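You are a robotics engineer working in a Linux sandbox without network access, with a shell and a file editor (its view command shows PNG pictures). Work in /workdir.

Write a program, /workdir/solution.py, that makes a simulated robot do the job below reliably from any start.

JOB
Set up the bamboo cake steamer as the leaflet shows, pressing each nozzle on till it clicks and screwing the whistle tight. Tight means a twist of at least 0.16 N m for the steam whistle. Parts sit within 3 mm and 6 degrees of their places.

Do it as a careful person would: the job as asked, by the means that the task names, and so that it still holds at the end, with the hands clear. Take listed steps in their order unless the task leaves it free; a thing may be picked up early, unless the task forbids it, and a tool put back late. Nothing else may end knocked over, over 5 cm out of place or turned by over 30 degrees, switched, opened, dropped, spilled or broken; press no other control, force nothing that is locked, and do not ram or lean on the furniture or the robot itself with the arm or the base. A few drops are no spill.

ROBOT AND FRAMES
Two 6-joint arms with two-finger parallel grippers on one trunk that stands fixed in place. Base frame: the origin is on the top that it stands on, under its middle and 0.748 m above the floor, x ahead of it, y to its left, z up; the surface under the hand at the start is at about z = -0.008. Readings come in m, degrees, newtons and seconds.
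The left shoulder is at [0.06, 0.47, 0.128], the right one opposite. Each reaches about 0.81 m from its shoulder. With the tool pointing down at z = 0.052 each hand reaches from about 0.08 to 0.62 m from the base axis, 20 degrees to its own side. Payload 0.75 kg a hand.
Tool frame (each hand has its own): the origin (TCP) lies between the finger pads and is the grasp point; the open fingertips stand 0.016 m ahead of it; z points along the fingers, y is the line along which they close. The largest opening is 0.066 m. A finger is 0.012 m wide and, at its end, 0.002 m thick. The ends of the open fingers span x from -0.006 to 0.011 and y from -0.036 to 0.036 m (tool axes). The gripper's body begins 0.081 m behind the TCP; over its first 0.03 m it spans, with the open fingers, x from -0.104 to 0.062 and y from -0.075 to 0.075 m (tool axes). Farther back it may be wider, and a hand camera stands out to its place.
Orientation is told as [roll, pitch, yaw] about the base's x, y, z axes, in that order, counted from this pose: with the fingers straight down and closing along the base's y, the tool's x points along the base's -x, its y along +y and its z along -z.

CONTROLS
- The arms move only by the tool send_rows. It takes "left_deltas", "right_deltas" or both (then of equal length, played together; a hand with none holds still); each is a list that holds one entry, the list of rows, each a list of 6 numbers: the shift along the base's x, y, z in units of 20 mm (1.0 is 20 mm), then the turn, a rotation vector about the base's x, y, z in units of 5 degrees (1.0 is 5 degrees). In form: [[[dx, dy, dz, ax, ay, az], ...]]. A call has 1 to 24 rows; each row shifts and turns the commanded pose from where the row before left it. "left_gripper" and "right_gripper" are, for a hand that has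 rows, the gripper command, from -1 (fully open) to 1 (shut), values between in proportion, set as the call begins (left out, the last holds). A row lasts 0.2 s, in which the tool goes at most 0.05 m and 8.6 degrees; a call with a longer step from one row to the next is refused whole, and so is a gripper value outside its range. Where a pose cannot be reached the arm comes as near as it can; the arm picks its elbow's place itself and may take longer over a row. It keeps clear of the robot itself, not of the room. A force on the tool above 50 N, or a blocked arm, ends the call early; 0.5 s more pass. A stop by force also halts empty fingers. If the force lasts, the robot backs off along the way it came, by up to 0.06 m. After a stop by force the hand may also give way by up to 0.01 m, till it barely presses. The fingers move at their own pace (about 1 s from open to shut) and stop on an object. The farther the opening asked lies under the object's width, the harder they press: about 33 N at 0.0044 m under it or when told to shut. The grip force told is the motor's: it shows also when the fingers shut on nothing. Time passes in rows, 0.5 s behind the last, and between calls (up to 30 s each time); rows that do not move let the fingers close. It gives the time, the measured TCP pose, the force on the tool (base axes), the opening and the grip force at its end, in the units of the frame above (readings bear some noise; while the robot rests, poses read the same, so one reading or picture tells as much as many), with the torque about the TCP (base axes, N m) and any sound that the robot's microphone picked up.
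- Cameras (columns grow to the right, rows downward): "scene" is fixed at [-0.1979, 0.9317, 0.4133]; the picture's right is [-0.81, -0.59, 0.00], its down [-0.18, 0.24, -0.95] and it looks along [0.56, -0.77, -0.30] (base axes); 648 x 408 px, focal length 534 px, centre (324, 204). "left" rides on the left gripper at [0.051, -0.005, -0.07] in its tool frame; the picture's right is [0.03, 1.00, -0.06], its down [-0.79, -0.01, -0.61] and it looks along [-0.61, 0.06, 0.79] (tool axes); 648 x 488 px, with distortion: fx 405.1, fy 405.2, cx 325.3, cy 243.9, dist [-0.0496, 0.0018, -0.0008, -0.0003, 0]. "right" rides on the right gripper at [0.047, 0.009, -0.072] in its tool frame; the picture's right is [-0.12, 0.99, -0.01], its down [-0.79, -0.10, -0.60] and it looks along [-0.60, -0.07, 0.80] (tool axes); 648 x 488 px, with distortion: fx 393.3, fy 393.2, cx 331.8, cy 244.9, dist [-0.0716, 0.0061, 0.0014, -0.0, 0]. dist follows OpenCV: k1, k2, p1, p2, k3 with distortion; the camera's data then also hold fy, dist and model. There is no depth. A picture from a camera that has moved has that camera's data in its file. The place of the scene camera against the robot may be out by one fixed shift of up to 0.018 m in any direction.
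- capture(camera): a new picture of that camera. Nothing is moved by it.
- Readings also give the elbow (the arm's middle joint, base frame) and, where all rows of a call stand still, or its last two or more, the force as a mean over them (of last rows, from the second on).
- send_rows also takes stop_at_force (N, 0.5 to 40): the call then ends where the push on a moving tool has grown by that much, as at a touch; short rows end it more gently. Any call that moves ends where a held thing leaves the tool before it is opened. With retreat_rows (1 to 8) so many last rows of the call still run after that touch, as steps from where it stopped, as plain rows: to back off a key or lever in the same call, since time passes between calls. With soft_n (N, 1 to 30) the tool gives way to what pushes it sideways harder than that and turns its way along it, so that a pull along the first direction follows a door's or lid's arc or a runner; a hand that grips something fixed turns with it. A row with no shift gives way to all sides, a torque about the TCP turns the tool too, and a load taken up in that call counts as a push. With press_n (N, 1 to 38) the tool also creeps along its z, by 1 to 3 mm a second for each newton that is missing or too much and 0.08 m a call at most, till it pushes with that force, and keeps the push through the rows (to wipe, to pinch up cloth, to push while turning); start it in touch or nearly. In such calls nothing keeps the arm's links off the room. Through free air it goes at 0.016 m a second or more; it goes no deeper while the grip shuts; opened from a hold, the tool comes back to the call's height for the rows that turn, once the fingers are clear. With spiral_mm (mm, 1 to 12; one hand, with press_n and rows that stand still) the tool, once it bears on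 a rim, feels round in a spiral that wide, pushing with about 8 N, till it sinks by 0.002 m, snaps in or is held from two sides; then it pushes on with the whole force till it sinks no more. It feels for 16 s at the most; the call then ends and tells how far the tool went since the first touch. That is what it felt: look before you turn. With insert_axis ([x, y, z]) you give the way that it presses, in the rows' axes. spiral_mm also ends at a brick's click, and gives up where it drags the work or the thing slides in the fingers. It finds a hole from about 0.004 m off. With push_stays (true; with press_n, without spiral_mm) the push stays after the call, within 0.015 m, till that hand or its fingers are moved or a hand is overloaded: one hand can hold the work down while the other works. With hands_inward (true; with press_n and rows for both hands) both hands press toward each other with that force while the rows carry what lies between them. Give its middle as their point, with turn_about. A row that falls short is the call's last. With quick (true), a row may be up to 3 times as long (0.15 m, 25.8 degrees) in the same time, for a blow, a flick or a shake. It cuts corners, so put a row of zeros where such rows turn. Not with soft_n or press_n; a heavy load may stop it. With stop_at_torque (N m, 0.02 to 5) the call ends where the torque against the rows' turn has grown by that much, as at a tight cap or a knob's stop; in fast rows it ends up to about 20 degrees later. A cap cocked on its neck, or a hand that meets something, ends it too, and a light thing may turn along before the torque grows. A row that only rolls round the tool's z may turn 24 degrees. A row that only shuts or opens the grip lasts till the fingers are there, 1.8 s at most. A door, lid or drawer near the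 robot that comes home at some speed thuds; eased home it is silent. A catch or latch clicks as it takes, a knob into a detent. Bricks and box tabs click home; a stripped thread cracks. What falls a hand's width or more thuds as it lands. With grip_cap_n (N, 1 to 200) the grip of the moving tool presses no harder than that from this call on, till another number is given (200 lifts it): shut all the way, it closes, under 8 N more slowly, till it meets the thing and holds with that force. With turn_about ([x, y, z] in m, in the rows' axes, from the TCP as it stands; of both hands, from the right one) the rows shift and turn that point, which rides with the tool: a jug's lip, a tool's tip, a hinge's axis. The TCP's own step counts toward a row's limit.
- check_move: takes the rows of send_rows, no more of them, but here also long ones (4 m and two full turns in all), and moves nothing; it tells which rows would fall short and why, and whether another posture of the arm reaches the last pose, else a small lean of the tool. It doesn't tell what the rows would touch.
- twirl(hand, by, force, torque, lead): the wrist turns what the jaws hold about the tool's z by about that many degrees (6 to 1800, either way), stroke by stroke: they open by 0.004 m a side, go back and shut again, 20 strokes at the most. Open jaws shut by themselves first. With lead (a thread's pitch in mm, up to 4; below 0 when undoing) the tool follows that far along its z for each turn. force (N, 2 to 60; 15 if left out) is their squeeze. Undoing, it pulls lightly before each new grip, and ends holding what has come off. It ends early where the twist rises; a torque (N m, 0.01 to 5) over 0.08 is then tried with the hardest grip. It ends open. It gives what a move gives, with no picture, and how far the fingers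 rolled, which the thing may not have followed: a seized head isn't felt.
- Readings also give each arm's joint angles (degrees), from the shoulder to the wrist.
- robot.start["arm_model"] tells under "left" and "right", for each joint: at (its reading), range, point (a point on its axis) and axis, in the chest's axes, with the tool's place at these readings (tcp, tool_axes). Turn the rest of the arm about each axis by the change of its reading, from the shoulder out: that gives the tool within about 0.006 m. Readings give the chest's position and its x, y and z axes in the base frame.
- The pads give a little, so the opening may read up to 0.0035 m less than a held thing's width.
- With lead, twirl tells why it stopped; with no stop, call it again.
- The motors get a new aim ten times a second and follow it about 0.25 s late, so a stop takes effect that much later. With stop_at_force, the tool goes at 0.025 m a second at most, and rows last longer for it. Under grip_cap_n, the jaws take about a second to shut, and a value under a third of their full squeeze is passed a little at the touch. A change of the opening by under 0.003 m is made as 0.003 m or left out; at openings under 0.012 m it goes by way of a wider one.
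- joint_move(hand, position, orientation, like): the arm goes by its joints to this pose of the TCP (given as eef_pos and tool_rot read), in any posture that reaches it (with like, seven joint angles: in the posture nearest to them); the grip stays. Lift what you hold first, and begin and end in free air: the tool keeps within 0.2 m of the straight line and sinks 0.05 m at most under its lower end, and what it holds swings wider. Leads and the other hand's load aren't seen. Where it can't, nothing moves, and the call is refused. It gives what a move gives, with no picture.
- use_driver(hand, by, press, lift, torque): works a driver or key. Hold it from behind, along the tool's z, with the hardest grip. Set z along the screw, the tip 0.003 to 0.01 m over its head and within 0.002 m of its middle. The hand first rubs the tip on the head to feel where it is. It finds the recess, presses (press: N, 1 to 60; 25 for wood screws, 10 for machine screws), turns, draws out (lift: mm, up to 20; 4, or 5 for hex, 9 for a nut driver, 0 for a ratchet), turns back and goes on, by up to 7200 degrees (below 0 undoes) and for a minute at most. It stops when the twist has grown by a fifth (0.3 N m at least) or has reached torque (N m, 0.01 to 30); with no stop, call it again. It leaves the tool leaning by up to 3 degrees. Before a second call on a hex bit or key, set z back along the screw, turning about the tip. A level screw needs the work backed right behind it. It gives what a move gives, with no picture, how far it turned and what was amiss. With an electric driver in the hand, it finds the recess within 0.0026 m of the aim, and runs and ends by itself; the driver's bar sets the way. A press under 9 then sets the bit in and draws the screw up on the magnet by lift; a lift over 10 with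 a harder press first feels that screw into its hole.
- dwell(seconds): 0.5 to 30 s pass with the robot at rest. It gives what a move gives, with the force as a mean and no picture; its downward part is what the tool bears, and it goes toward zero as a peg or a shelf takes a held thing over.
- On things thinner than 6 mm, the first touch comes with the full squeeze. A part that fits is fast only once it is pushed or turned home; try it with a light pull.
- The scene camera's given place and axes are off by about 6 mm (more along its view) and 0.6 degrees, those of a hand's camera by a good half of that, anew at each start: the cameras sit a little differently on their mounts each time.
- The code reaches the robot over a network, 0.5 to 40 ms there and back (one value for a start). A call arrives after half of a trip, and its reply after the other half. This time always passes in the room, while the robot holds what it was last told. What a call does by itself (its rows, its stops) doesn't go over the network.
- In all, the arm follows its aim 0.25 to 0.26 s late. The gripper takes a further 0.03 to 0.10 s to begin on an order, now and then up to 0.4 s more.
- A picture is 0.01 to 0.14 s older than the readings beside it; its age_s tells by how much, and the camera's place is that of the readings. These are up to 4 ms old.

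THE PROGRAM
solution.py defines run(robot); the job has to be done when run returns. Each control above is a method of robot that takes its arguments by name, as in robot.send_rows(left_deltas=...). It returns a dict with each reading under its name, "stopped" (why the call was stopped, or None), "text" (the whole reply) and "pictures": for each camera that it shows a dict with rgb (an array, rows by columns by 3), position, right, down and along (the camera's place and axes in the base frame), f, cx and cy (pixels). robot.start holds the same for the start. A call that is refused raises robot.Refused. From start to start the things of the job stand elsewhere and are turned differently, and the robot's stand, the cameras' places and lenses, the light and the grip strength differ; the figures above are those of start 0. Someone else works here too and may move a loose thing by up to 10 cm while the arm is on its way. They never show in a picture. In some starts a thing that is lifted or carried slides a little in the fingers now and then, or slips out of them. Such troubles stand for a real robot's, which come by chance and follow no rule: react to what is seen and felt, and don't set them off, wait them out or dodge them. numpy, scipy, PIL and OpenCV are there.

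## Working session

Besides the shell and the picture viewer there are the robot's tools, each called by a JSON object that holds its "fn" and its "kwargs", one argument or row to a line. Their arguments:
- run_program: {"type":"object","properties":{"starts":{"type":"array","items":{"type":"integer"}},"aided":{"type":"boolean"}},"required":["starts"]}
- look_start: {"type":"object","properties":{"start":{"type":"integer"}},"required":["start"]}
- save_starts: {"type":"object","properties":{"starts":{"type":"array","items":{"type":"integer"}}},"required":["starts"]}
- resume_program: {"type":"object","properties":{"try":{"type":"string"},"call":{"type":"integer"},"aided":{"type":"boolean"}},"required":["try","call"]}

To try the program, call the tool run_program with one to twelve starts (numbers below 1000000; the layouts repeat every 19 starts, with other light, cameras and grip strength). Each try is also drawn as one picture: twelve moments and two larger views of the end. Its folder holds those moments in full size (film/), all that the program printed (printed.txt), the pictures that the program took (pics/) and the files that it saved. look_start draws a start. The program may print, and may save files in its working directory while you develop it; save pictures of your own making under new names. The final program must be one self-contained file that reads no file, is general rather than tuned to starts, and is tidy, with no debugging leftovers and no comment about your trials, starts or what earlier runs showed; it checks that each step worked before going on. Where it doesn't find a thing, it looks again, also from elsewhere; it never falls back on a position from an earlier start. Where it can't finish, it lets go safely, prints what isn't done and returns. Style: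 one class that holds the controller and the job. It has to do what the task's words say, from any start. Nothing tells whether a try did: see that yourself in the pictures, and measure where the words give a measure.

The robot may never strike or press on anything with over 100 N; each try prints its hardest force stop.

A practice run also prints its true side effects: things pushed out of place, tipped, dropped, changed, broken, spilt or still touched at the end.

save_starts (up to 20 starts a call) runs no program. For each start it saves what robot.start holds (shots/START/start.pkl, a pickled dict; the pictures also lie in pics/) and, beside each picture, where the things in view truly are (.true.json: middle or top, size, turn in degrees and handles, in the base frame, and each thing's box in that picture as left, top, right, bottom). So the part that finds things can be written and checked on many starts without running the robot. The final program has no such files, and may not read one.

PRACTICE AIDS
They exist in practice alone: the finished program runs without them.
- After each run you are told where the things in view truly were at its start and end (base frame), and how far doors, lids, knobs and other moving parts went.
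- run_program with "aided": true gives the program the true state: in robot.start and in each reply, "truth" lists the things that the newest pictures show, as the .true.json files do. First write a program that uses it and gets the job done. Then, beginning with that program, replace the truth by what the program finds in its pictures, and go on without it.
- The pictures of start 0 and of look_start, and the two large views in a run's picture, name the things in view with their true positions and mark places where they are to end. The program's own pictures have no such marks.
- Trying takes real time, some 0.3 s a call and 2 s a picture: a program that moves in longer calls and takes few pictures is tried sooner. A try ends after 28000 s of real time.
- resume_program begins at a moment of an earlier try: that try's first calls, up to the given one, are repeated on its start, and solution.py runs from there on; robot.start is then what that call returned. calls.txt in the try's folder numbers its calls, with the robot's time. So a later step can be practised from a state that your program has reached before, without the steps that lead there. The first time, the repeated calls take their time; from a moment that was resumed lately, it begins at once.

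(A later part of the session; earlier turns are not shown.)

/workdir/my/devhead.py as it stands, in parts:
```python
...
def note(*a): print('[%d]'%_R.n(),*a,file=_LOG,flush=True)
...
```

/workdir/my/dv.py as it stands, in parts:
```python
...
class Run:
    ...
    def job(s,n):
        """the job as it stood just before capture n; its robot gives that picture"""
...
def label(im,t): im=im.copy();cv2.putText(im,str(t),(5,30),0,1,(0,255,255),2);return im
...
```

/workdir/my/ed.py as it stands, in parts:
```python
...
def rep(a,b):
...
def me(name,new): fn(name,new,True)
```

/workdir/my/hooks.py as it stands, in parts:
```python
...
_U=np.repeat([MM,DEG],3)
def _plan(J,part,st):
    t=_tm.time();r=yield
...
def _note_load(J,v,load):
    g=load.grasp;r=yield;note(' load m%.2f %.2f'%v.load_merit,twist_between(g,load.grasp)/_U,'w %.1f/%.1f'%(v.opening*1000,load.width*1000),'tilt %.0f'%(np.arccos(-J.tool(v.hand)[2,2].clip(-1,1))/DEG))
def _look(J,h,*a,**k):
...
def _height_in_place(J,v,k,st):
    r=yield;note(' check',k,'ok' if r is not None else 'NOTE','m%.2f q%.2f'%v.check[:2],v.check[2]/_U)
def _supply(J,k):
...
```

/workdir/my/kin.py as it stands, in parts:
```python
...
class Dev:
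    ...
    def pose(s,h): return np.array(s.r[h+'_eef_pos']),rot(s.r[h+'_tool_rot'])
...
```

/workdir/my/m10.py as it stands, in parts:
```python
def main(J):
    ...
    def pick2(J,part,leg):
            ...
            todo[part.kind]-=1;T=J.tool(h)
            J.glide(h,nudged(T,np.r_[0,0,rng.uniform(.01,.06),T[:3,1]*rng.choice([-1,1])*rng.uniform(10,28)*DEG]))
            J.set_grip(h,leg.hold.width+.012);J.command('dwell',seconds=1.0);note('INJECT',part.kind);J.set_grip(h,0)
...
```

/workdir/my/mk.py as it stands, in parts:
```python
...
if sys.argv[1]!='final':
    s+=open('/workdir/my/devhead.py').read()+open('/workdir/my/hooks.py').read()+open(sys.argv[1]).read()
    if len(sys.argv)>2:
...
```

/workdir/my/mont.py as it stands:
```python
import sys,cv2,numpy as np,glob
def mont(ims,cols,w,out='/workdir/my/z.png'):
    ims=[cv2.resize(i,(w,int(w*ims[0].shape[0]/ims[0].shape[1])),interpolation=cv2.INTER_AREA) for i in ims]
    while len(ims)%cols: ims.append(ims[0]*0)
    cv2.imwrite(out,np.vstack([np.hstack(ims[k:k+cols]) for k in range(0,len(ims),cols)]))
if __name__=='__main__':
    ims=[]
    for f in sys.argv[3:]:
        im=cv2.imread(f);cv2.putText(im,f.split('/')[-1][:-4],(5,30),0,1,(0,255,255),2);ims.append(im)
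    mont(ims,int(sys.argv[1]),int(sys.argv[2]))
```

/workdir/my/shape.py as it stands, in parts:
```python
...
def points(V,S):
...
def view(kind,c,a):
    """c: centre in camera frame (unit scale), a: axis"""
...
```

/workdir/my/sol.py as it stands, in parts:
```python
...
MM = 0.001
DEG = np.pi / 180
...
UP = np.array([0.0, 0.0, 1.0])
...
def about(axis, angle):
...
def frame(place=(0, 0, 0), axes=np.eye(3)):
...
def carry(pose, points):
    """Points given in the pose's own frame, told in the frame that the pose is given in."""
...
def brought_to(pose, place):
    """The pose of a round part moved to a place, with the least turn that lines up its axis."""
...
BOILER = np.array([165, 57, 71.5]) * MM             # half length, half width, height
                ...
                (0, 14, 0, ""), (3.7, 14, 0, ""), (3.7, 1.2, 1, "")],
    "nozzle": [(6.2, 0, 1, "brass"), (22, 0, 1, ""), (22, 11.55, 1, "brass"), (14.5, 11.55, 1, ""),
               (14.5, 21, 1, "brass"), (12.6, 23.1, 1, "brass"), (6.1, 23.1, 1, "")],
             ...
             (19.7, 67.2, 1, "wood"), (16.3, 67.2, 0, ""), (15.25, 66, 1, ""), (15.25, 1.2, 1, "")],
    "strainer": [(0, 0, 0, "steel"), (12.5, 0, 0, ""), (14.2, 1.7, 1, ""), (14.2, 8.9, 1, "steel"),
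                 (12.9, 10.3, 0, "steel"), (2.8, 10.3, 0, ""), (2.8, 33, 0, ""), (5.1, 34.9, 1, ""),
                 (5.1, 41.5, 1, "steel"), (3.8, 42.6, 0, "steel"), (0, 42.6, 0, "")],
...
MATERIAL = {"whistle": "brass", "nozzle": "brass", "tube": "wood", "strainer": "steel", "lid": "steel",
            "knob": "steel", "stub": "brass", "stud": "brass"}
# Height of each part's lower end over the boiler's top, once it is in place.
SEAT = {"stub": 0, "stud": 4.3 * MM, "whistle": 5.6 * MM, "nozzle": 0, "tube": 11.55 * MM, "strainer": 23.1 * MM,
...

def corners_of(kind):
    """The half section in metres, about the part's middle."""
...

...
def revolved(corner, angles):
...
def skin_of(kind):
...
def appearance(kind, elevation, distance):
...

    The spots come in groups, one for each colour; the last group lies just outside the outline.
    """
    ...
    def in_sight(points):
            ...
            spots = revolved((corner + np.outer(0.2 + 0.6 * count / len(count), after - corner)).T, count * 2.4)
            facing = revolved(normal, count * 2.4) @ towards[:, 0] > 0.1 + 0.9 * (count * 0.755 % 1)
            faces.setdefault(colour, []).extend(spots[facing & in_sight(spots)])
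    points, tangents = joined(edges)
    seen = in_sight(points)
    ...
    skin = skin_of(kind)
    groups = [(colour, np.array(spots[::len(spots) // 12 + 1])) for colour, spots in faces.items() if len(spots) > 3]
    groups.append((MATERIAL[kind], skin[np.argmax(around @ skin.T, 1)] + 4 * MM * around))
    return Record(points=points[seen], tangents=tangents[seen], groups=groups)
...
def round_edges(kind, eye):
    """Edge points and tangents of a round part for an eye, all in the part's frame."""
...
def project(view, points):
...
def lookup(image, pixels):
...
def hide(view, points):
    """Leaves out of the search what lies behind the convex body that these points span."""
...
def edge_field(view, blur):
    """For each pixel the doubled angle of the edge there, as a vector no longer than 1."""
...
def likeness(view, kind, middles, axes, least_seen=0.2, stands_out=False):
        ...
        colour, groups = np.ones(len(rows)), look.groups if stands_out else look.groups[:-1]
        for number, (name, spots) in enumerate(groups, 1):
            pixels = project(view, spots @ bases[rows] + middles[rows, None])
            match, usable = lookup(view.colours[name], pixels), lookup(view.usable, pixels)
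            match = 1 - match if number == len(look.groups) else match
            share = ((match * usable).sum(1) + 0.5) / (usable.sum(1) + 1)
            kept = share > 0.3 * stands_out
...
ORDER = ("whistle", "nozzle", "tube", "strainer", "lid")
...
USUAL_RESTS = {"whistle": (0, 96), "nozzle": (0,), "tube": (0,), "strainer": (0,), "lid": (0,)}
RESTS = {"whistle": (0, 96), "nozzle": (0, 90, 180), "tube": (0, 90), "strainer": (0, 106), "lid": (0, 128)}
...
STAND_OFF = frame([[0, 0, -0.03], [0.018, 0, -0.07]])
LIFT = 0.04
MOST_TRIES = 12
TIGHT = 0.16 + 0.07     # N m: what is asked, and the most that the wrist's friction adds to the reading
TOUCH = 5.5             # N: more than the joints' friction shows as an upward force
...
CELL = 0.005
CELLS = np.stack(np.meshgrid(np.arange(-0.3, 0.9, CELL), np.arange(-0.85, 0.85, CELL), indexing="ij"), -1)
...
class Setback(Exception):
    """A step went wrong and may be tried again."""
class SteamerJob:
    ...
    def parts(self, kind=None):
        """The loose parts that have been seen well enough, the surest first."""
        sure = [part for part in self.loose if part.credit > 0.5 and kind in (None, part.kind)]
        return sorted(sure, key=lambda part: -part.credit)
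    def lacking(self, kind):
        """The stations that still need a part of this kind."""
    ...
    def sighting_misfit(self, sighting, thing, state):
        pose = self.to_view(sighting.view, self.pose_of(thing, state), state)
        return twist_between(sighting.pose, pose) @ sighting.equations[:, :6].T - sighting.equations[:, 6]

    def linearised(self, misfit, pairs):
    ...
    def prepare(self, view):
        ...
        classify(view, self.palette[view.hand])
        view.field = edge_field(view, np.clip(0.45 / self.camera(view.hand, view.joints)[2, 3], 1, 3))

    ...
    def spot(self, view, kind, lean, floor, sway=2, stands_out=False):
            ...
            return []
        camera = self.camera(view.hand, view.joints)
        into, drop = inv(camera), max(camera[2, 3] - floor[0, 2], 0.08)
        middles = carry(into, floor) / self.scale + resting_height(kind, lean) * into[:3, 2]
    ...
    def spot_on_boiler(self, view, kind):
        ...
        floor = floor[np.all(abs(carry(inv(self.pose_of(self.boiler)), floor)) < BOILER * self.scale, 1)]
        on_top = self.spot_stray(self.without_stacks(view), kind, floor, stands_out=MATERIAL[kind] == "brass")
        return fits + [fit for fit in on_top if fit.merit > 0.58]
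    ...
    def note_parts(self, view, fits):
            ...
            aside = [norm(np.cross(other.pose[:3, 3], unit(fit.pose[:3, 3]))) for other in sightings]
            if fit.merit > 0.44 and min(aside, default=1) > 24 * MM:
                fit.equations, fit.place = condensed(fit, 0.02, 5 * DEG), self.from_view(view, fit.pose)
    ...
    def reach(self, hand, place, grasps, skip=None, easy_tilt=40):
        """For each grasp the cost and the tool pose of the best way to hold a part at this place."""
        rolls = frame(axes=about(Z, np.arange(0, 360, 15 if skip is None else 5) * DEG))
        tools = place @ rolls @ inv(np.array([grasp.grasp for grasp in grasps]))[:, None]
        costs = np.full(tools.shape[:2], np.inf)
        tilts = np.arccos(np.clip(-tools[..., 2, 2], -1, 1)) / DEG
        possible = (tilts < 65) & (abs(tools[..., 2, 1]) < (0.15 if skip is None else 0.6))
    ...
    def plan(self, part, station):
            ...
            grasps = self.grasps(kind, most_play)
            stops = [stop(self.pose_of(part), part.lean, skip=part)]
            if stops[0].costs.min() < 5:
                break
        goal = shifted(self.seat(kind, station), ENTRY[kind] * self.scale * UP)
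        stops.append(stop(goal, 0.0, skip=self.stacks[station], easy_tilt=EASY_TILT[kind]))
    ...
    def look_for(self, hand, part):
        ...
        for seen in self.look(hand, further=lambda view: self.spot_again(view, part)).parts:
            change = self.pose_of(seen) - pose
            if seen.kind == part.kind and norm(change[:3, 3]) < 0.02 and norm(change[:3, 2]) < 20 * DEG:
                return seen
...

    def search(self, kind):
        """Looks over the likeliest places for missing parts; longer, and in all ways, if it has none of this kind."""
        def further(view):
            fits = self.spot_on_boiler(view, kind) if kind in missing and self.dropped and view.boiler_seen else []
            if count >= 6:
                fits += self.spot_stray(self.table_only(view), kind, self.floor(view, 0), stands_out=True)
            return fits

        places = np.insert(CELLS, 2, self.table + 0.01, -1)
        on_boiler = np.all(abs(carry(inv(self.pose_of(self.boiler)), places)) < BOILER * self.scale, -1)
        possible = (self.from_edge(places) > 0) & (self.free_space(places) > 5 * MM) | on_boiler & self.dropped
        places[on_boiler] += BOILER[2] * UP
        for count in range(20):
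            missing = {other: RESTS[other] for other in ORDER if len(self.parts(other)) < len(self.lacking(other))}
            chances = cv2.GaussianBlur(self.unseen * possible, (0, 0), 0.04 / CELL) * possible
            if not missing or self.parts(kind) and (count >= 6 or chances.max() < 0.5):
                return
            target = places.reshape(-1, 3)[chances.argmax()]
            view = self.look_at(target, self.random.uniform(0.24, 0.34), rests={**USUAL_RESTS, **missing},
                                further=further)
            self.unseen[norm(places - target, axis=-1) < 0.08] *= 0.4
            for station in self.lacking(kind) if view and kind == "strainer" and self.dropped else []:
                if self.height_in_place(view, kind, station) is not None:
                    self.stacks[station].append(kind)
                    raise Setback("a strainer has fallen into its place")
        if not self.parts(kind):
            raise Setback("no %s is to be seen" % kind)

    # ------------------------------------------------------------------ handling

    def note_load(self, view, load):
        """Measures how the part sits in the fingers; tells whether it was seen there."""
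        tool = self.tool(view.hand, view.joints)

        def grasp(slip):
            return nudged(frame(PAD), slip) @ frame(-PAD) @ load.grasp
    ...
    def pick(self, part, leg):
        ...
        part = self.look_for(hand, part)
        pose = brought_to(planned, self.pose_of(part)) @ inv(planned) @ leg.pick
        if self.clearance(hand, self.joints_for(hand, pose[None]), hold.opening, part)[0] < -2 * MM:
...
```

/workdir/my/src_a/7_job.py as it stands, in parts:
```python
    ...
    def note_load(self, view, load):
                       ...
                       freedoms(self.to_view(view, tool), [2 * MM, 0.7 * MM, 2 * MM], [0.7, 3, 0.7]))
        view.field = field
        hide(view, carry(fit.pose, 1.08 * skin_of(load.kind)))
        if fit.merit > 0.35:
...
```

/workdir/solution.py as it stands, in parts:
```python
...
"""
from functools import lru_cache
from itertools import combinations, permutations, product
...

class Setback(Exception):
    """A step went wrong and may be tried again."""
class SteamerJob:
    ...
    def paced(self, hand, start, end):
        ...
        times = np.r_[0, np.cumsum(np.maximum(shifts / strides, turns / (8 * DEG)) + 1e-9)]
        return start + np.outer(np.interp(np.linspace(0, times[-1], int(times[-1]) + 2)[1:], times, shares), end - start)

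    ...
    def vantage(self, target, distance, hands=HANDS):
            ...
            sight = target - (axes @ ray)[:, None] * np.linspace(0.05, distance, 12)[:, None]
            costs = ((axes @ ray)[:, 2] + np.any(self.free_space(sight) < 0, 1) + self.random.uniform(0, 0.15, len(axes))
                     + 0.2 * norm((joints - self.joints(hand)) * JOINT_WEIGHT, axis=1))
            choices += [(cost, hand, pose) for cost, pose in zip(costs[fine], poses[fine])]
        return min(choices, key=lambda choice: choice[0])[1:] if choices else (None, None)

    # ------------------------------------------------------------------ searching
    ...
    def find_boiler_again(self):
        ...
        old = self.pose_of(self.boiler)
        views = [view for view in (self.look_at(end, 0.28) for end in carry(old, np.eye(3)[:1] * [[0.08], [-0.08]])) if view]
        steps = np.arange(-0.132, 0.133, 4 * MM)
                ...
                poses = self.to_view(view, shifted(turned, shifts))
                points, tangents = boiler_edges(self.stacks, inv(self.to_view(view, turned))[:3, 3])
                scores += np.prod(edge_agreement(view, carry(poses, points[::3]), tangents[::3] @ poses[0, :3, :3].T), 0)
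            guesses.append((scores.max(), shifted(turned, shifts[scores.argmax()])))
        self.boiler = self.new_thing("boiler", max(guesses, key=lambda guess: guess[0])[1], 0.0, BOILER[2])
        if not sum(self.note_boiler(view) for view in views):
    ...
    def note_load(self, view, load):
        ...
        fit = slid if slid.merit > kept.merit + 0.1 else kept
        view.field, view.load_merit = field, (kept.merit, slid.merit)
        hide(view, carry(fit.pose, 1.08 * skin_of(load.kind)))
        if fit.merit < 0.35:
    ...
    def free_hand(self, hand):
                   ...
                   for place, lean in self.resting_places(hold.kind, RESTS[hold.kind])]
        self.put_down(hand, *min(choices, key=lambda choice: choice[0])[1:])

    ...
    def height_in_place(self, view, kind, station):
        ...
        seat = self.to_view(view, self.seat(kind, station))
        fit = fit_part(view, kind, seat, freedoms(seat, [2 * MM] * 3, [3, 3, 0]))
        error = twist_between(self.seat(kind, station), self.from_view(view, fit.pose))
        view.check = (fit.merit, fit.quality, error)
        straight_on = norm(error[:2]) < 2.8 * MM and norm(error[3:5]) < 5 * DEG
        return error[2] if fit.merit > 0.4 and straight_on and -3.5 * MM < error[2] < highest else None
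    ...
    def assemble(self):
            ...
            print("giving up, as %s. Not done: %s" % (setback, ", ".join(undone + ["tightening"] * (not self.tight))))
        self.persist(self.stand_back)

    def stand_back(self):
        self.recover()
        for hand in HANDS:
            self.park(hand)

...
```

View /workdir/my/z.png

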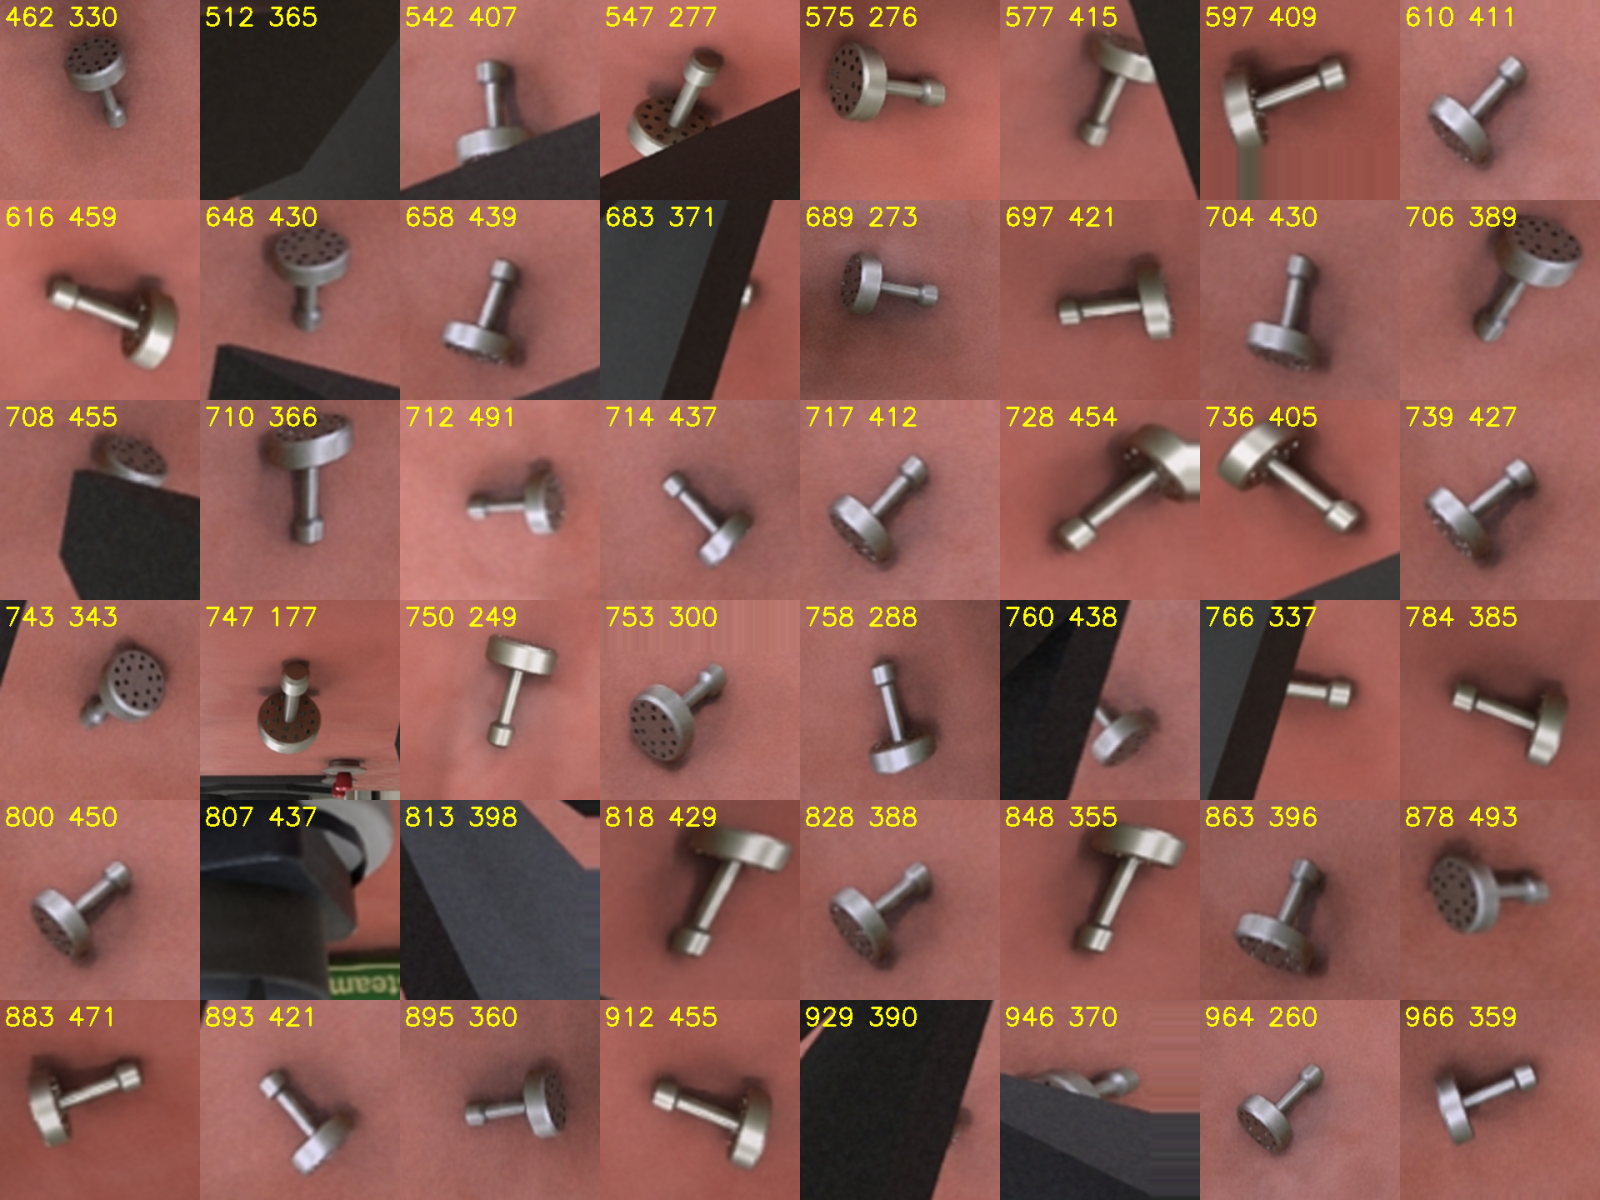

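```bash
cd /workdir; cp -r src my/src_e; cd my; cat > e1.py <<'E'
from ed import *
rep('''    "nozzle": [(6.2, 0, 1, "brass"), (22, 0, 1, ""), (22, 11.55, 1, "brass"), (14.5, 11.55, 1, ""),''',
    '''    "nozzle": [(6.2, 0, 1, "brass"), (22, 0, 1, "brass"), (22, 11.55, 1, "brass"), (14.5, 11.55, 1, "brass"),''')
rep('''(12.5, 0, 0, ""), (14.2, 1.7, 1, ""), (14.2, 8.9, 1, "steel"),
                 (12.9, 10.3, 0, "steel"), (2.8, 10.3, 0, ""), (2.8, 33, 0, ""), (5.1, 34.9, 1, ""),''',
'''(12.5, 0, 0, ""), (14.2, 1.7, 1, "steel"), (14.2, 8.9, 1, "steel"),
                 (12.9, 10.3, 0, "steel"), (2.8, 10.3, 0, "steel"), (2.8, 33, 0, ""), (5.1, 34.9, 1, "steel"),''')
rep('''# Height of each part's lower end''','''POLISHED = ("nozzle", "strainer", "lid")        # these lose their colour where they mirror the table
# Height of each part's lower end''')
rep('''    The spots come in groups, one for each colour; the last group lies just outside the outline.''',
    '''    The spots come with their normals, in one group for each colour; the last group lies just outside the outline.''')
rep('''            facing = revolved(normal, count * 2.4) @ towards[:, 0] > 0.1 + 0.9 * (count * 0.755 % 1)
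            faces.setdefault(colour, []).extend(spots[facing & in_sight(spots)])
''','''            outward = revolved(normal, count * 2.4)
            facing = outward @ towards[:, 0] > 0.1 + 0.9 * (count * 0.755 % 1)
            faces.setdefault(colour, []).extend(np.stack([spots, outward], 1)[facing & in_sight(spots)])
''')
rep('''    groups = [(colour, np.array(spots[::len(spots) // 12 + 1])) for colour, spots in faces.items() if len(spots) > 3]
    groups.append((MATERIAL[kind], skin[np.argmax(around @ skin.T, 1)] + 4 * MM * around))''',
'''    most = 20 if kind in POLISHED else 12
    groups = [(colour, *np.stack(spots[::len(spots) // most + 1], 1))
              for colour, spots in faces.items() if len(spots) > 3]
    groups.append((MATERIAL[kind], skin[np.argmax(around @ skin.T, 1)] + 4 * MM * around, around))''')
rep('''        for number, (name, spots) in enumerate(groups, 1):''','''        for number, (name, spots, normals) in enumerate(groups, 1):''')
rep('''            match = 1 - match if number == len(look.groups) else match
''','''            if number == len(look.groups):
                match = 1 - match
            elif kind in POLISHED and name == MATERIAL[kind]:
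                ray = about(Y, -elevation * DEG)[:, 0]
                usable = usable * (bases[rows] @ view.up @ (2 * (normals @ ray)[:, None] * normals - ray).T > 0)
''')
rep('''        view.field = edge_field(view, np.clip(0.45 / self.camera(view.hand, view.joints)[2, 3], 1, 3))''',
'''        camera = self.camera(view.hand, view.joints)
        view.up, view.field = camera[2, :3], edge_field(view, np.clip(0.45 / camera[2, 3], 1, 3))''')
E
cp sol.py sol_old.py; python e1.py; cd ..; python my/mk.py final; cat > my/t3.py <<'E'
from dv import *
import time
from multiprocessing import Pool
def one(a):
    name,n,c=a;R=RS[name];J,h=R.job(n);v=J.take_picture(h);p=carry(inv(J.camera(h,v.joints)),np.array([c]))[0];u=project(v,p)
    if not(20<u[0]<628 and 20<u[1]<468 and p[2]>0): return
    J.prepare(v);v=J.table_only(v)
    if not lookup(v.usable,u): return
    t=time.time();fits=J.spot_parts(v,{'strainer':(106,)});t=time.time()-t
    d=lambda f:norm(J.from_view(v,f.pose)[:2,3]-c[:2])
    f2=J.spot(v,'strainer',106*DEG,J.floor(v,0,np.array(c),.02))
    return '%d %.0f: %.2f/%.2f (%.2f)'%(n,norm(p)*100,max([f.merit for f in fits if d(f)<.025],default=0),max([f.merit for f in f2],default=0),max([f.merit for f in fits if d(f)>.025],default=0))
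RS={n:Run(n) for n in('025_start101','025_start104')};jobs=[]
for name,spans in [('025_start101',[(455,1037,[.163,-.014,.001])]),('025_start104',[(485,861,[.199,-.105,.001]),(868,1131,[.075,-.143,.001])])]:
    jobs+=[(name,n,c) for n in sorted(RS[name].files) for a,b,c in spans if a<=n<=b]
print(' | '.join(x for x in Pool(4).map(one,jobs) if x))
E
nproc; time python my/t3.py
```

```text
2
462 33: 0.47/0.46 (0.24) | 542 41: 0.00/0.37 (0.28) | 547 28: 0.00/0.33 (0.30) | 575 28: 0.56/0.55 (0.00) | 577 42: 0.34/0.37 (0.19) | 597 41: 0.44/0.44 (0.00) | 610 41: 0.43/0.42 (0.21) | 616 46: 0.50/0.51 (0.27) | 648 43: 0.40/0.41 (0.29) | 658 44: 0.40/0.39 (0.23) | 689 27: 0.44/0.49 (0.27) | 697 42: 0.40/0.39 (0.00) | 704 43: 0.38/0.33 (0.26) | 706 39: 0.44/0.44 (0.00) | 710 37: 0.43/0.43 (0.20) | 712 49: 0.32/0.31 (0.00) | 714 44: 0.41/0.40 (0.20) | 717 41: 0.41/0.39 (0.21) | 728 45: 0.46/0.31 (0.00) | 736 41: 0.50/0.48 (0.00) | 739 43: 0.38/0.36 (0.18) | 743 34: 0.49/0.49 (0.20) | 747 18: 0.00/0.57 (0.00) | 750 25: 0.47/0.46 (0.00) | 753 30: 0.51/0.52 (0.00) | 758 29: 0.52/0.53 (0.00) | 784 39: 0.43/0.43 (0.24) | 800 45: 0.41/0.41 (0.23) | 807 44: 0.00/0.13 (0.00) | 818 43: 0.43/0.43 (0.00) | 828 39: 0.41/0.41 (0.20) | 848 36: 0.38/0.43 (0.00) | 863 40: 0.40/0.40 (0.21) | 878 49: 0.46/0.46 (0.31) | 883 47: 0.45/0.44 (0.21) | 893 42: 0.36/0.26 (0.00) | 895 36: 0.44/0.44 (0.21) | 912 46: 0.46/0.45 (0.18) | 964 26: 0.50/0.50 (0.22) | 966 36: 0.45/0.44 (0.27) | 968 39: 0.38/0.37 (0.27) | 972 45: 0.52/0.51 (0.00) | 994 44: 0.32/0.31 (0.00) | 1018 44: 0.52/0.52 (0.20) | 1026 50: 0.52/0.52 (0.20) | 487 28: 0.38/0.37 (0.15) | 489 34: 0.00/0.40 (0.22) | 491 34: 0.47/0.46 (0.25) | 501 41: 0.00/0.44 (0.46) | 509 43: 0.18/0.42 (0.29) | 520 44: 0.35/0.36 (0.34) | 540 37: 0.00/0.44 (0.26) | 548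 39: 0.36/0.26 (0.00) | 557 41: 0.30/0.25 (0.00) | 562 38: 0.47/0.50 (0.46) | 580 36: 0.34/0.36 (0.00) | 591 38: 0.28/0.19 (0.00) | 612 32: 0.50/0.52 (0.27) | 619 41: 0.41/0.41 (0.19) | 636 39: 0.47/0.46 (0.22) | 639 50: 0.00/0.40 (0.00) | 668 41: 0.29/0.29 (0.24) | 699 18: 0.00/0.45 (0.00) | 701 33: 0.45/0.38 (0.17) | 703 41: 0.41/0.40 (0.19) | 705 31: 0.47/0.37 (0.17) | 708 44: 0.38/0.33 (0.25) | 710 38: 0.47/0.42 (0.00) | 712 41: 0.37/0.38 (0.22) | 738 31: 0.46/0.39 (0.00) | 753 38: 0.37/0.38 (0.17) | 773 40: 0.41/0.41 (0.19) | 794 46: 0.24/0.26 (0.17) | 800 29: 0.51/0.50 (0.00) | 820 35: 0.47/0.45 (0.21) | 829 47: 0.26/0.28 (0.00) | 858 16: 0.54/0.54 (0.00) | 873 15: 0.60/0.59 (0.00) | 875 33: 0.41/0.42 (0.22) | 882 28: 0.52/0.38 (0.00) | 899 47: 0.36/0.37 (0.00) | 910 36: 0.42/0.41 (0.00) | 952 30: 0.40/0.41 (0.00) | 979 39: 0.42/0.32 (0.00) | 989 48: 0.48/0.48 (0.19) | 1002 32: 0.29/0.38 (0.00) | 1023 35: 0.59/0.58 (0.00) | 1027 19: 0.00/0.55 (0.00) | 1031 33: 0.33/0.37 (0.26) | 1033 34: 0.37/0.39 (0.00) | 1035 31: 0.46/0.46 (0.00) | 1037 27: 0.51/0.50 (0.00) | 1075 36: 0.45/0.36 (0.00) | 1083 33: 0.38/0.36 (0.22) | 1090 55: 0.48/0.47 (0.26) | 1100 44: 0.45/0.47 (0.18) | 1115 50: 0.41/0.38 (0.19)
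real	0m49.304s
user	1m29.451s
sys	0m6.381s
```

```bash
cd /workdir; cat > my/t4.py <<'E'
from dv import *
ims=[]
for name,c,ns in [('025_start101',[.163,-.014,.001],[750,758,575,747]),('025_start104',[.199,-.105,.001],[699,858]),('025_start104',[.075,-.143,.001],[873,1027])]:
    R=Run(name)
    for n in ns:
        J,h=R.job(n);v=J.take_picture(h);J.prepare(v)
        f=max(J.spot(v,'strainer',106*DEG,J.floor(v,0,np.array(c),.02)),key=lambda f:f.merit)
        p=f.pose[:3,3];u=project(v,p);k=int(.035*400/p[2]);s=200/k
        cr=cv2.resize(cv2.getRectSubPix(cv2.imread(R.files[n]),(2*k,2*k),tuple(map(float,u))),(400,400),interpolation=cv2.INTER_CUBIC)
        for q in project(v,carry(f.pose,round_edges('strainer',inv(f.pose)[:3,3])[0])): cv2.circle(cr,tuple(np.round((q-u)*s+199.5).astype(int)),1,(255,255,0),-1)
        ims.append(label(cr,'%d m%.2f q%.2f'%(n,f.merit,f.quality)))
mont(ims,4,400)
E
python my/t4.py
```

```text
(no output)
```

View /workdir/my/z.png

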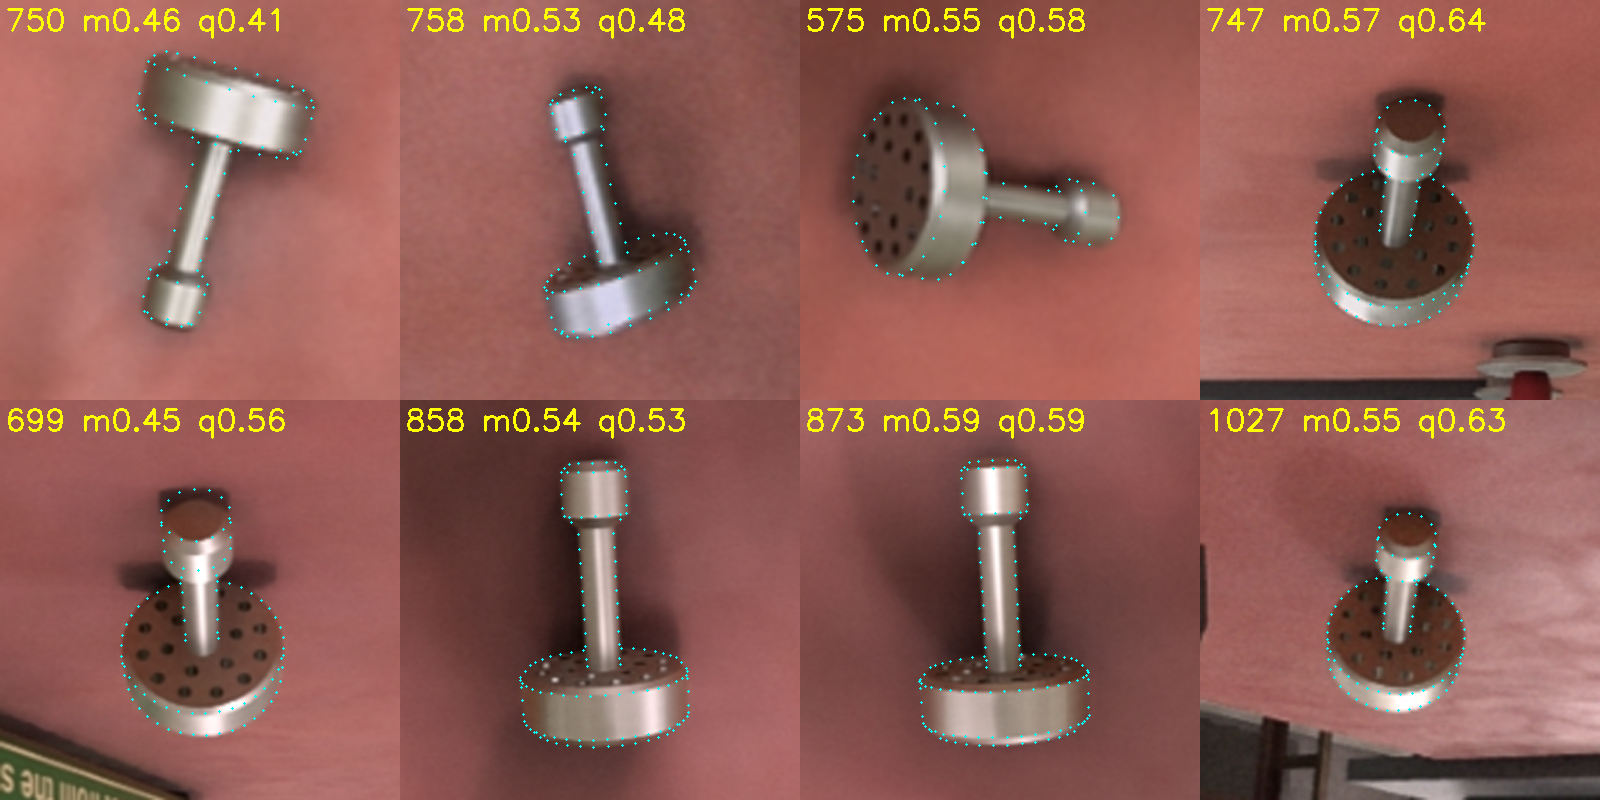

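```bash
cd /workdir/my; cat > e2.py <<'E'
from ed import *
rep('''            if fit.merit > 0.44 and min(aside, default=1) > 24 * MM:''',
'''            faint = fit.kind in POLISHED and fit.lean > 45 * DEG
            if fit.merit > (0.39 if faint else 0.44) and min(aside, default=1) > 24 * MM:''')
rep('''        pose = self.to_view(sighting.view, self.pose_of(thing, state), state)
        return twist_between''','''        pose = self.to_view(sighting.view, self.pose_of(thing, state), state)
        pose = same_way_round(thing.kind, pose, sighting.pose)
        return twist_between''')
rep('''def corners_of(kind):''','''def same_way_round(kind, pose, other):
    """A part's pose; for a tube, whose ends are alike, with that end first which the other pose has first."""
    swapped = kind == "tube" and np.mean(pose[..., :3, 2] @ other[:3, 2]) < 0
    return pose @ frame(axes=about(X, np.pi * swapped))


def corners_of(kind):''')
rep('''            change = self.pose_of(seen) - pose
''','''            change = same_way_round(seen.kind, self.pose_of(seen), pose) - pose
''')
rep('''        pose = brought_to(planned, self.pose_of(part)) @ inv(planned) @ leg.pick''',
'''        pose = brought_to(planned, same_way_round(part.kind, self.pose_of(part), planned)) @ inv(planned) @ leg.pick''')
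rep('''            stops = [stop(self.pose_of(part), part.lean, skip=part)]
            if stops[0].costs.min() < 5:
                break
''','''            stops = [stop(self.pose_of(part), part.lean, skip=part)]
            if stops[0].costs.min() < 5:
                break
''')
rep('''        rolls = frame(axes=about(Z, np.arange(0, 360, 15 if skip is None else 5) * DEG))
''','''        rolls = frame(axes=about(Z, np.arange(0, 360, 15 if skip is None else 5) * DEG))
        if grasps[0].kind == "tube" and abs(place[2, 2]) < 0.5:
            rolls = np.concatenate([rolls, frame(axes=about(X, np.pi)) @ rolls])
''')
me('search','''
    def search(self, kind):
        """Looks over the likeliest places for missing parts; longer, and in all ways, if it has none of this kind."""
        def further(view):
            fits = self.spot_on_boiler(view, kind) if kind in missing and self.dropped and view.boiler_seen else []
            if doubtful:
                fits += self.spot_again(view, doubtful)
            elif count >= 12:
                view = self.without(self.table_only(view), [(part.kind, self.pose_of(part)) for part in self.parts()])
                fits += self.spot_stray(view, kind, self.floor(view, 0, target, 0.12), stands_out=True)
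            return fits

        places = np.insert(CELLS, 2, self.table + 0.01, -1)
        on_boiler = np.all(abs(carry(inv(self.pose_of(self.boiler)), places)) < BOILER * self.scale, -1)
        possible = (self.from_edge(places) > 0) & (self.free_space(places) > 5 * MM) | on_boiler & self.dropped
        places[on_boiler] += BOILER[2] * UP
        for count in range(24):
            missing = {other: RESTS[other] for other in ORDER if len(self.parts(other)) < len(self.lacking(other))}
            doubtful = next((part for part in self.loose if part.kind in missing and part.credit <= SURE), None)
            chances = cv2.GaussianBlur(self.unseen * possible, (0, 0), 0.04 / CELL) * possible
            if not missing or self.parts(kind) and (count >= 6 or chances.max() < 0.5 and not doubtful):
                return
            target = self.pose_of(doubtful)[:3, 3] if doubtful else places.reshape(-1, 3)[chances.argmax()]
            view = self.look_at(target, 0.2 if doubtful else self.random.uniform(0.24, 0.34),
                                rests={**USUAL_RESTS, **missing}, further=further)
            self.unseen[norm(places - target, axis=-1) < 0.08] *= 0.4
            if doubtful and doubtful.credit <= SURE:
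                self.forget(doubtful)
            for station in self.lacking(kind) if view and kind == "strainer" and self.dropped else []:
                if self.height_in_place(view, kind, station) is not None:
                    self.stacks[station].append(kind)
                    raise Setback("a strainer has fallen into its place")
        if not self.parts(kind):
            raise Setback("no %s is to be seen" % kind)
''')
rep('part.credit > 0.5 and kind in','part.credit > SURE and kind in')
rep('''LIFT = 0.04
''','''LIFT = 0.04
SURE = 0.5              # the summed merit of its sightings from which a part is believed in
''')
me('without_stacks','''
    def without(self, view, things):
        """The view without what these things, each a kind and a pose, cover."""
        view = Record(**{**vars(view), "usable": view.usable.copy()})
        for kind, pose in things:
            hide(view, carry(self.to_view(view, pose), 1.1 * skin_of(kind)))
        return view

    def without_stacks(self, view):
        return self.without(view, [(kind, self.seat(kind, station))
                                   for station, stack in enumerate(self.stacks) for kind in stack])
''')
E
python e2.py; cd ..; python my/mk.py final; cat > my/t5.py <<'E'
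"""old against new merits on recorded looks"""
import dv,sol,sol_old,sys,numpy as np,time
from dv import Run
from multiprocessing import Pool
def merits(M,R,n):
    J,h=R.job(n);J.__class__=M.SteamerJob;out={}
    np_=J.note_parts
    def spy(v,fits):
        for f in fits:
            p=J.from_view(v,f.pose)[:3,3];T=[t for t in R[n][2].get('truth',[]) if 'centre' in t and np.linalg.norm(np.array(t['centre'])[:2]-p[:2])<.025]
            ok=any(f.kind in t['name'].replace('tube strainer','strainer').replace('tube lid','lid') and abs((t.get('tilt') or 0)-f.lean*57.3)<30 for t in T)
            k=(f.kind,ok,tuple(T[0]['centre']) if ok else 0);out[k]=max(out.get(k,0),f.merit)
        return np_(v,fits)
    J.note_parts=spy;t=time.process_time();v=J.look(h);out[('time',1,0)]=time.process_time()-t
    if J.held[h]: out[('load'+J.held[h].kind,1,0)]=max(v.load_merit)
    return out
def one(name):
    R=Run(name);res=[]
    for n in sorted(R.files)[26::2]:
        a,b=merits(sol_old,R,n),merits(sol,R,n)
        res+=[(k[:2],a.get(k,0),b.get(k,0)) for k in {*a,*b}]
    return res
res=sum(Pool(2).map(one,sys.argv[1:]),[])
for k in sorted({r[0] for r in res}):
    a=np.array([r[1:] for r in res if r[0]==k]);print(k,len(a),'mean',a.mean(0).round(3).tolist(),'>.44',(a>.44).sum(0),'min',a.min(0).round(2).tolist(),'max',a.max(0).round(2).tolist())
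E
time python my/t5.py 023_start9 023_start10 023_start11 023_start12 023_start13 024_start15 024_start16 024_start18
```

```text
('lid', False) 1 mean [0.0, 0.0] >.44 [0 0] min [0, 0] max [0, 0]
('lid', True) 69 mean [0.712, 0.703] >.44 [63 62] min [0.2, 0.0] max [0.87, 0.86]
('loadlid', 1) 16 mean [0.641, 0.643] >.44 [16 16] min [0.56, 0.55] max [0.74, 0.75]
('loadnozzle', 1) 18 mean [0.753, 0.754] >.44 [18 18] min [0.68, 0.69] max [0.79, 0.79]
('loadstrainer', 1) 19 mean [0.611, 0.611] >.44 [19 19] min [0.48, 0.47] max [0.72, 0.74]
('loadtube', 1) 16 mean [0.73, 0.73] >.44 [16 16] min [0.65, 0.65] max [0.81, 0.81]
('loadwhistle', 1) 8 mean [0.685, 0.685] >.44 [8 8] min [0.58, 0.58] max [0.75, 0.75]
('nozzle', False) 6 mean [0.272, 0.261] >.44 [1 1] min [0.16, 0.0] max [0.71, 0.72]
('nozzle', True) 45 mean [0.688, 0.685] >.44 [39 39] min [0.22, 0.21] max [0.86, 0.87]
('strainer', False) 30 mean [0.241, 0.226] >.44 [1 1] min [0.0, 0.0] max [0.63, 0.64]
('strainer', True) 64 mean [0.653, 0.655] >.44 [63 63] min [0.34, 0.34] max [0.81, 0.81]
('time', 1) 275 mean [0.265, 0.265] >.44 [10 12] min [0.08, 0.08] max [0.65, 0.68]
('tube', False) 7 mean [0.231, 0.231] >.44 [0 0] min [0.2, 0.2] max [0.29, 0.29]
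('tube', True) 30 mean [0.786, 0.786] >.44 [30 30] min [0.46, 0.46] max [0.87, 0.87]
('whistle', False) 21 mean [0.44, 0.44] >.44 [9 9] min [0.19, 0.19] max [0.75, 0.75]
('whistle', True) 11 mean [0.652, 0.652] >.44 [11 11] min [0.59, 0.59] max [0.72, 0.72]
real	1m16.340s
user	2m28.995s
sys	0m1.212s
```

```bash
cd /workdir; cat > my/t6.py <<'E'
from dv import *
from multiprocessing import Pool
import time
def one(a):
    name,n=a;R=RS[name];J,h=R.job(n);v=J.take_picture(h);J.prepare(v)
    if 'search' not in R[n][3]['stack'] or not J.note_boiler(v): return
    kind=next(k for k in ORDER if J.lacking(k));t=time.time();fits=J.spot_on_boiler(v,kind);t=time.time()-t
    ims=[]
    for f in fits:
        p=f.pose[:3,3];u=project(v,p);k=int(.05*400/p[2]);s=200/k
        cr=cv2.resize(cv2.getRectSubPix(cv2.imread(R.files[n]),(2*k,2*k),tuple(map(float,u))),(400,400),interpolation=cv2.INTER_CUBIC)
        for q in project(v,carry(f.pose,round_edges(kind,inv(f.pose)[:3,3])[0])): cv2.circle(cr,tuple(np.round((q-u)*s+199.5).astype(int)),2,(255,255,0),-1)
        ims.append(label(cr,'%d m%.2f q%.2f l%.0f'%(n,f.merit,f.quality,f.lean/DEG)))
    return t,ims
RS={n:Run(n) for n in('025_start101','025_start104')}
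res=[r for r in Pool(2).map(one,[(name,n) for name in RS for n in sorted(RS[name].files)[26:]],1) if r]
print(len(res),np.mean([r[0] for r in res]));ims=sum([r[1] for r in res],[]);print(len(ims))
if ims: mont(ims[:12],6,260)
E
time python my/t6.py
```

```text
106 6.0176241915181
2
real	5m41.027s
user	10m32.506s
sys	0m36.912s
```

View /workdir/my/z.png

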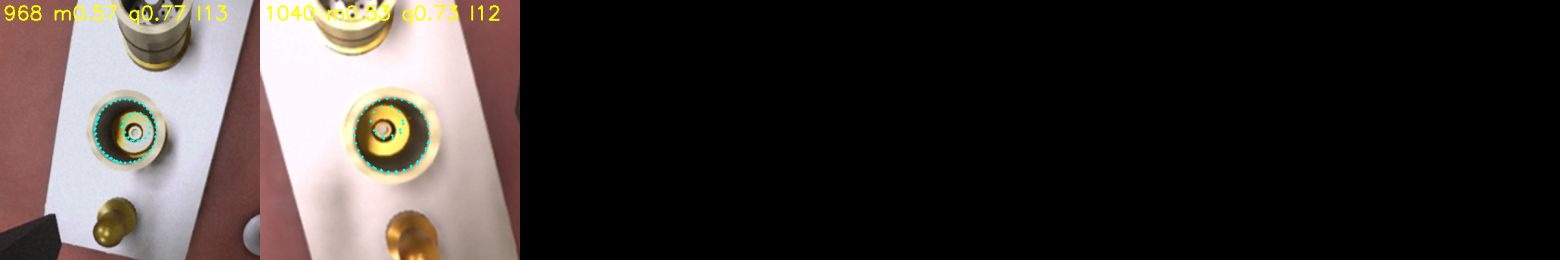

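```bash
cd /workdir/my; cat > e3.py <<'E'
from ed import *
rep('''        view.field, view.load_merit = field, (kept.merit, slid.merit)
''','''        view.field = field
''')
rep('''        view.check = (fit.merit, fit.quality, error)
''','')
rep('''        fit = fit_part(view, kind, seat, freedoms(seat, [2 * MM] * 3, [3, 3, 0]))
''','''        if kind == "knob" and -unit(seat[:3, 3]) @ view.up > np.cos(4 * DEG):
            return None     # from straight above, the stub in an empty tube looks the same
        fit = fit_part(view, kind, seat, freedoms(seat, [2 * MM] * 3, [3, 3, 0]))
''')
rep('''        self.put_down(hand, *min(choices, key=lambda choice: choice[0])[1:])''',
'''        if not choices:
            raise Setback("there is no room to set the %s down" % hold.kind)
        self.put_down(hand, *cheapest(choices)[1:])''')
rep('''        return min(choices, key=lambda choice: choice[0])[1:] if choices else (None, None)''','''        return cheapest(choices)[1:] if choices else (None, None)''')
rep('''min(choices, key=lambda choice: choice[0])
        if not np.isfinite(cost)''','''cheapest(choices)
        if not np.isfinite(cost)''')
rep('''class Setback(Exception):''','''def cheapest(choices):
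    """Of choices that each begin with their cost."""
    return min(choices, key=lambda choice: choice[0])


class Setback(Exception):''')
rep('''            guesses.append((scores.max(), shifted(turned, shifts[scores.argmax()])))
        self.boiler = self.new_thing("boiler", max(guesses, key=lambda guess: guess[0])[1], 0.0, BOILER[2])''',
'''            guesses.append((-scores.max(), shifted(turned, shifts[scores.argmax()])))
        self.boiler = self.new_thing("boiler", cheapest(guesses)[1], 0.0, BOILER[2])''')
rep('''        self.persist(self.stand_back)
''','''        try:
            self.persist(self.stand_back)
        except Setback as setback:
            print("the hands can't be put away, as", setback)
            self.let_go()
''')
rep('''    def stand_back(self):''','''    def let_go(self):
        """As a last resort, lowers what a hand still holds on to whatever is under it."""
        for hand, hold in self.held.items():
            if hold:
                with suppress(Setback):
                    self.lower(hand, shifted(self.tool(hand), (self.table + 0.03 - self.tool(hand)[2, 3]) * UP))
                with suppress(Setback):
                    self.withdraw(hand, hold.opening)

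    def stand_back(self):''')
rep('from functools import lru_cache','from contextlib import suppress\nfrom functools import lru_cache')
rep('''        return start + np.outer(np.interp(np.linspace(0, times[-1], int(times[-1]) + 2)[1:], times, shares), end - start)''',
'''        ticks = np.linspace(0, times[-1], int(times[-1]) + 2)[1:]
        return start + np.outer(np.interp(ticks, times, shares), end - start)''')
rep('''            costs = ((axes @ ray)[:, 2] + np.any(self.free_space(sight) < 0, 1) + self.random.uniform(0, 0.15, len(axes))
                     + 0.2 * norm((joints - self.joints(hand)) * JOINT_WEIGHT, axis=1))''',
'''            costs = (axes @ ray)[:, 2] + np.any(self.free_space(sight) < 0, 1) + self.random.uniform(0, 0.15, len(axes))
            costs += 0.2 * norm((joints - self.joints(hand)) * JOINT_WEIGHT, axis=1)''')
rep('''        views = [view for view in (self.look_at(end, 0.28) for end in carry(old, np.eye(3)[:1] * [[0.08], [-0.08]])) if view]''',
'''        ends = [old[:3, 3] + along * old[:3, 0] for along in (0.08, -0.08)]
        views = [view for view in (self.look_at(end, 0.28) for end in ends) if view]''')
rep('''                points, tangents = boiler_edges(self.stacks, inv(self.to_view(view, turned))[:3, 3])
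                scores += np.prod(edge_agreement(view, carry(poses, points[::3]), tangents[::3] @ poses[0, :3, :3].T), 0)''',
'''                points, tangents = np.array(boiler_edges(self.stacks, inv(self.to_view(view, turned))[:3, 3]))[:, ::3]
                scores += np.prod(edge_agreement(view, carry(poses, points), tangents @ poses[0, :3, :3].T), 0)''')
s=open('hooks.py').read()
s=s.replace("def _plan(","_FITS=[];_fp=fit_part\ndef fit_part(*a,**k):\n    f=_fp(*a,**k);_FITS[:]=_FITS[-1:]+[f];return f\ndef _plan(")
s=s.replace("%v.load_merit","%tuple(f.merit for f in _FITS)")
s=s.replace("""    r=yield;note(' check',k,'ok' if r is not None else 'NOTE','m%.2f q%.2f'%v.check[:2],v.check[2]/_U)""",
"""    _FITS.clear();r=yield
    if not _FITS: note(' straight above')
    elif r is not None or k in J.stacks[st]: f=_FITS[-1];note(' check',k,'ok' if r is not None else 'NOTE','m%.2f q%.2f'%(f.merit,f.quality),twist_between(J.seat(f.kind,st),J.from_view(v,f.pose))/_U)""")
open('hooks.py','w').write(s)
E
python e3.py; cd ..; python my/mk.py final; awk 'length>120{print FILENAME": "FNR": "length}' solution.py; python -m pyflakes solution.py 2>&1 | head
sed -i 's/rng.uniform(10,28)/rng.uniform(*{"nozzle":(25,50),"lid":(35,65)}.get(part.kind,(14,30)))/' my/m10.py; python my/mk.py my/m10.py
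```

```text
python3.13: No module named pyflakes
```

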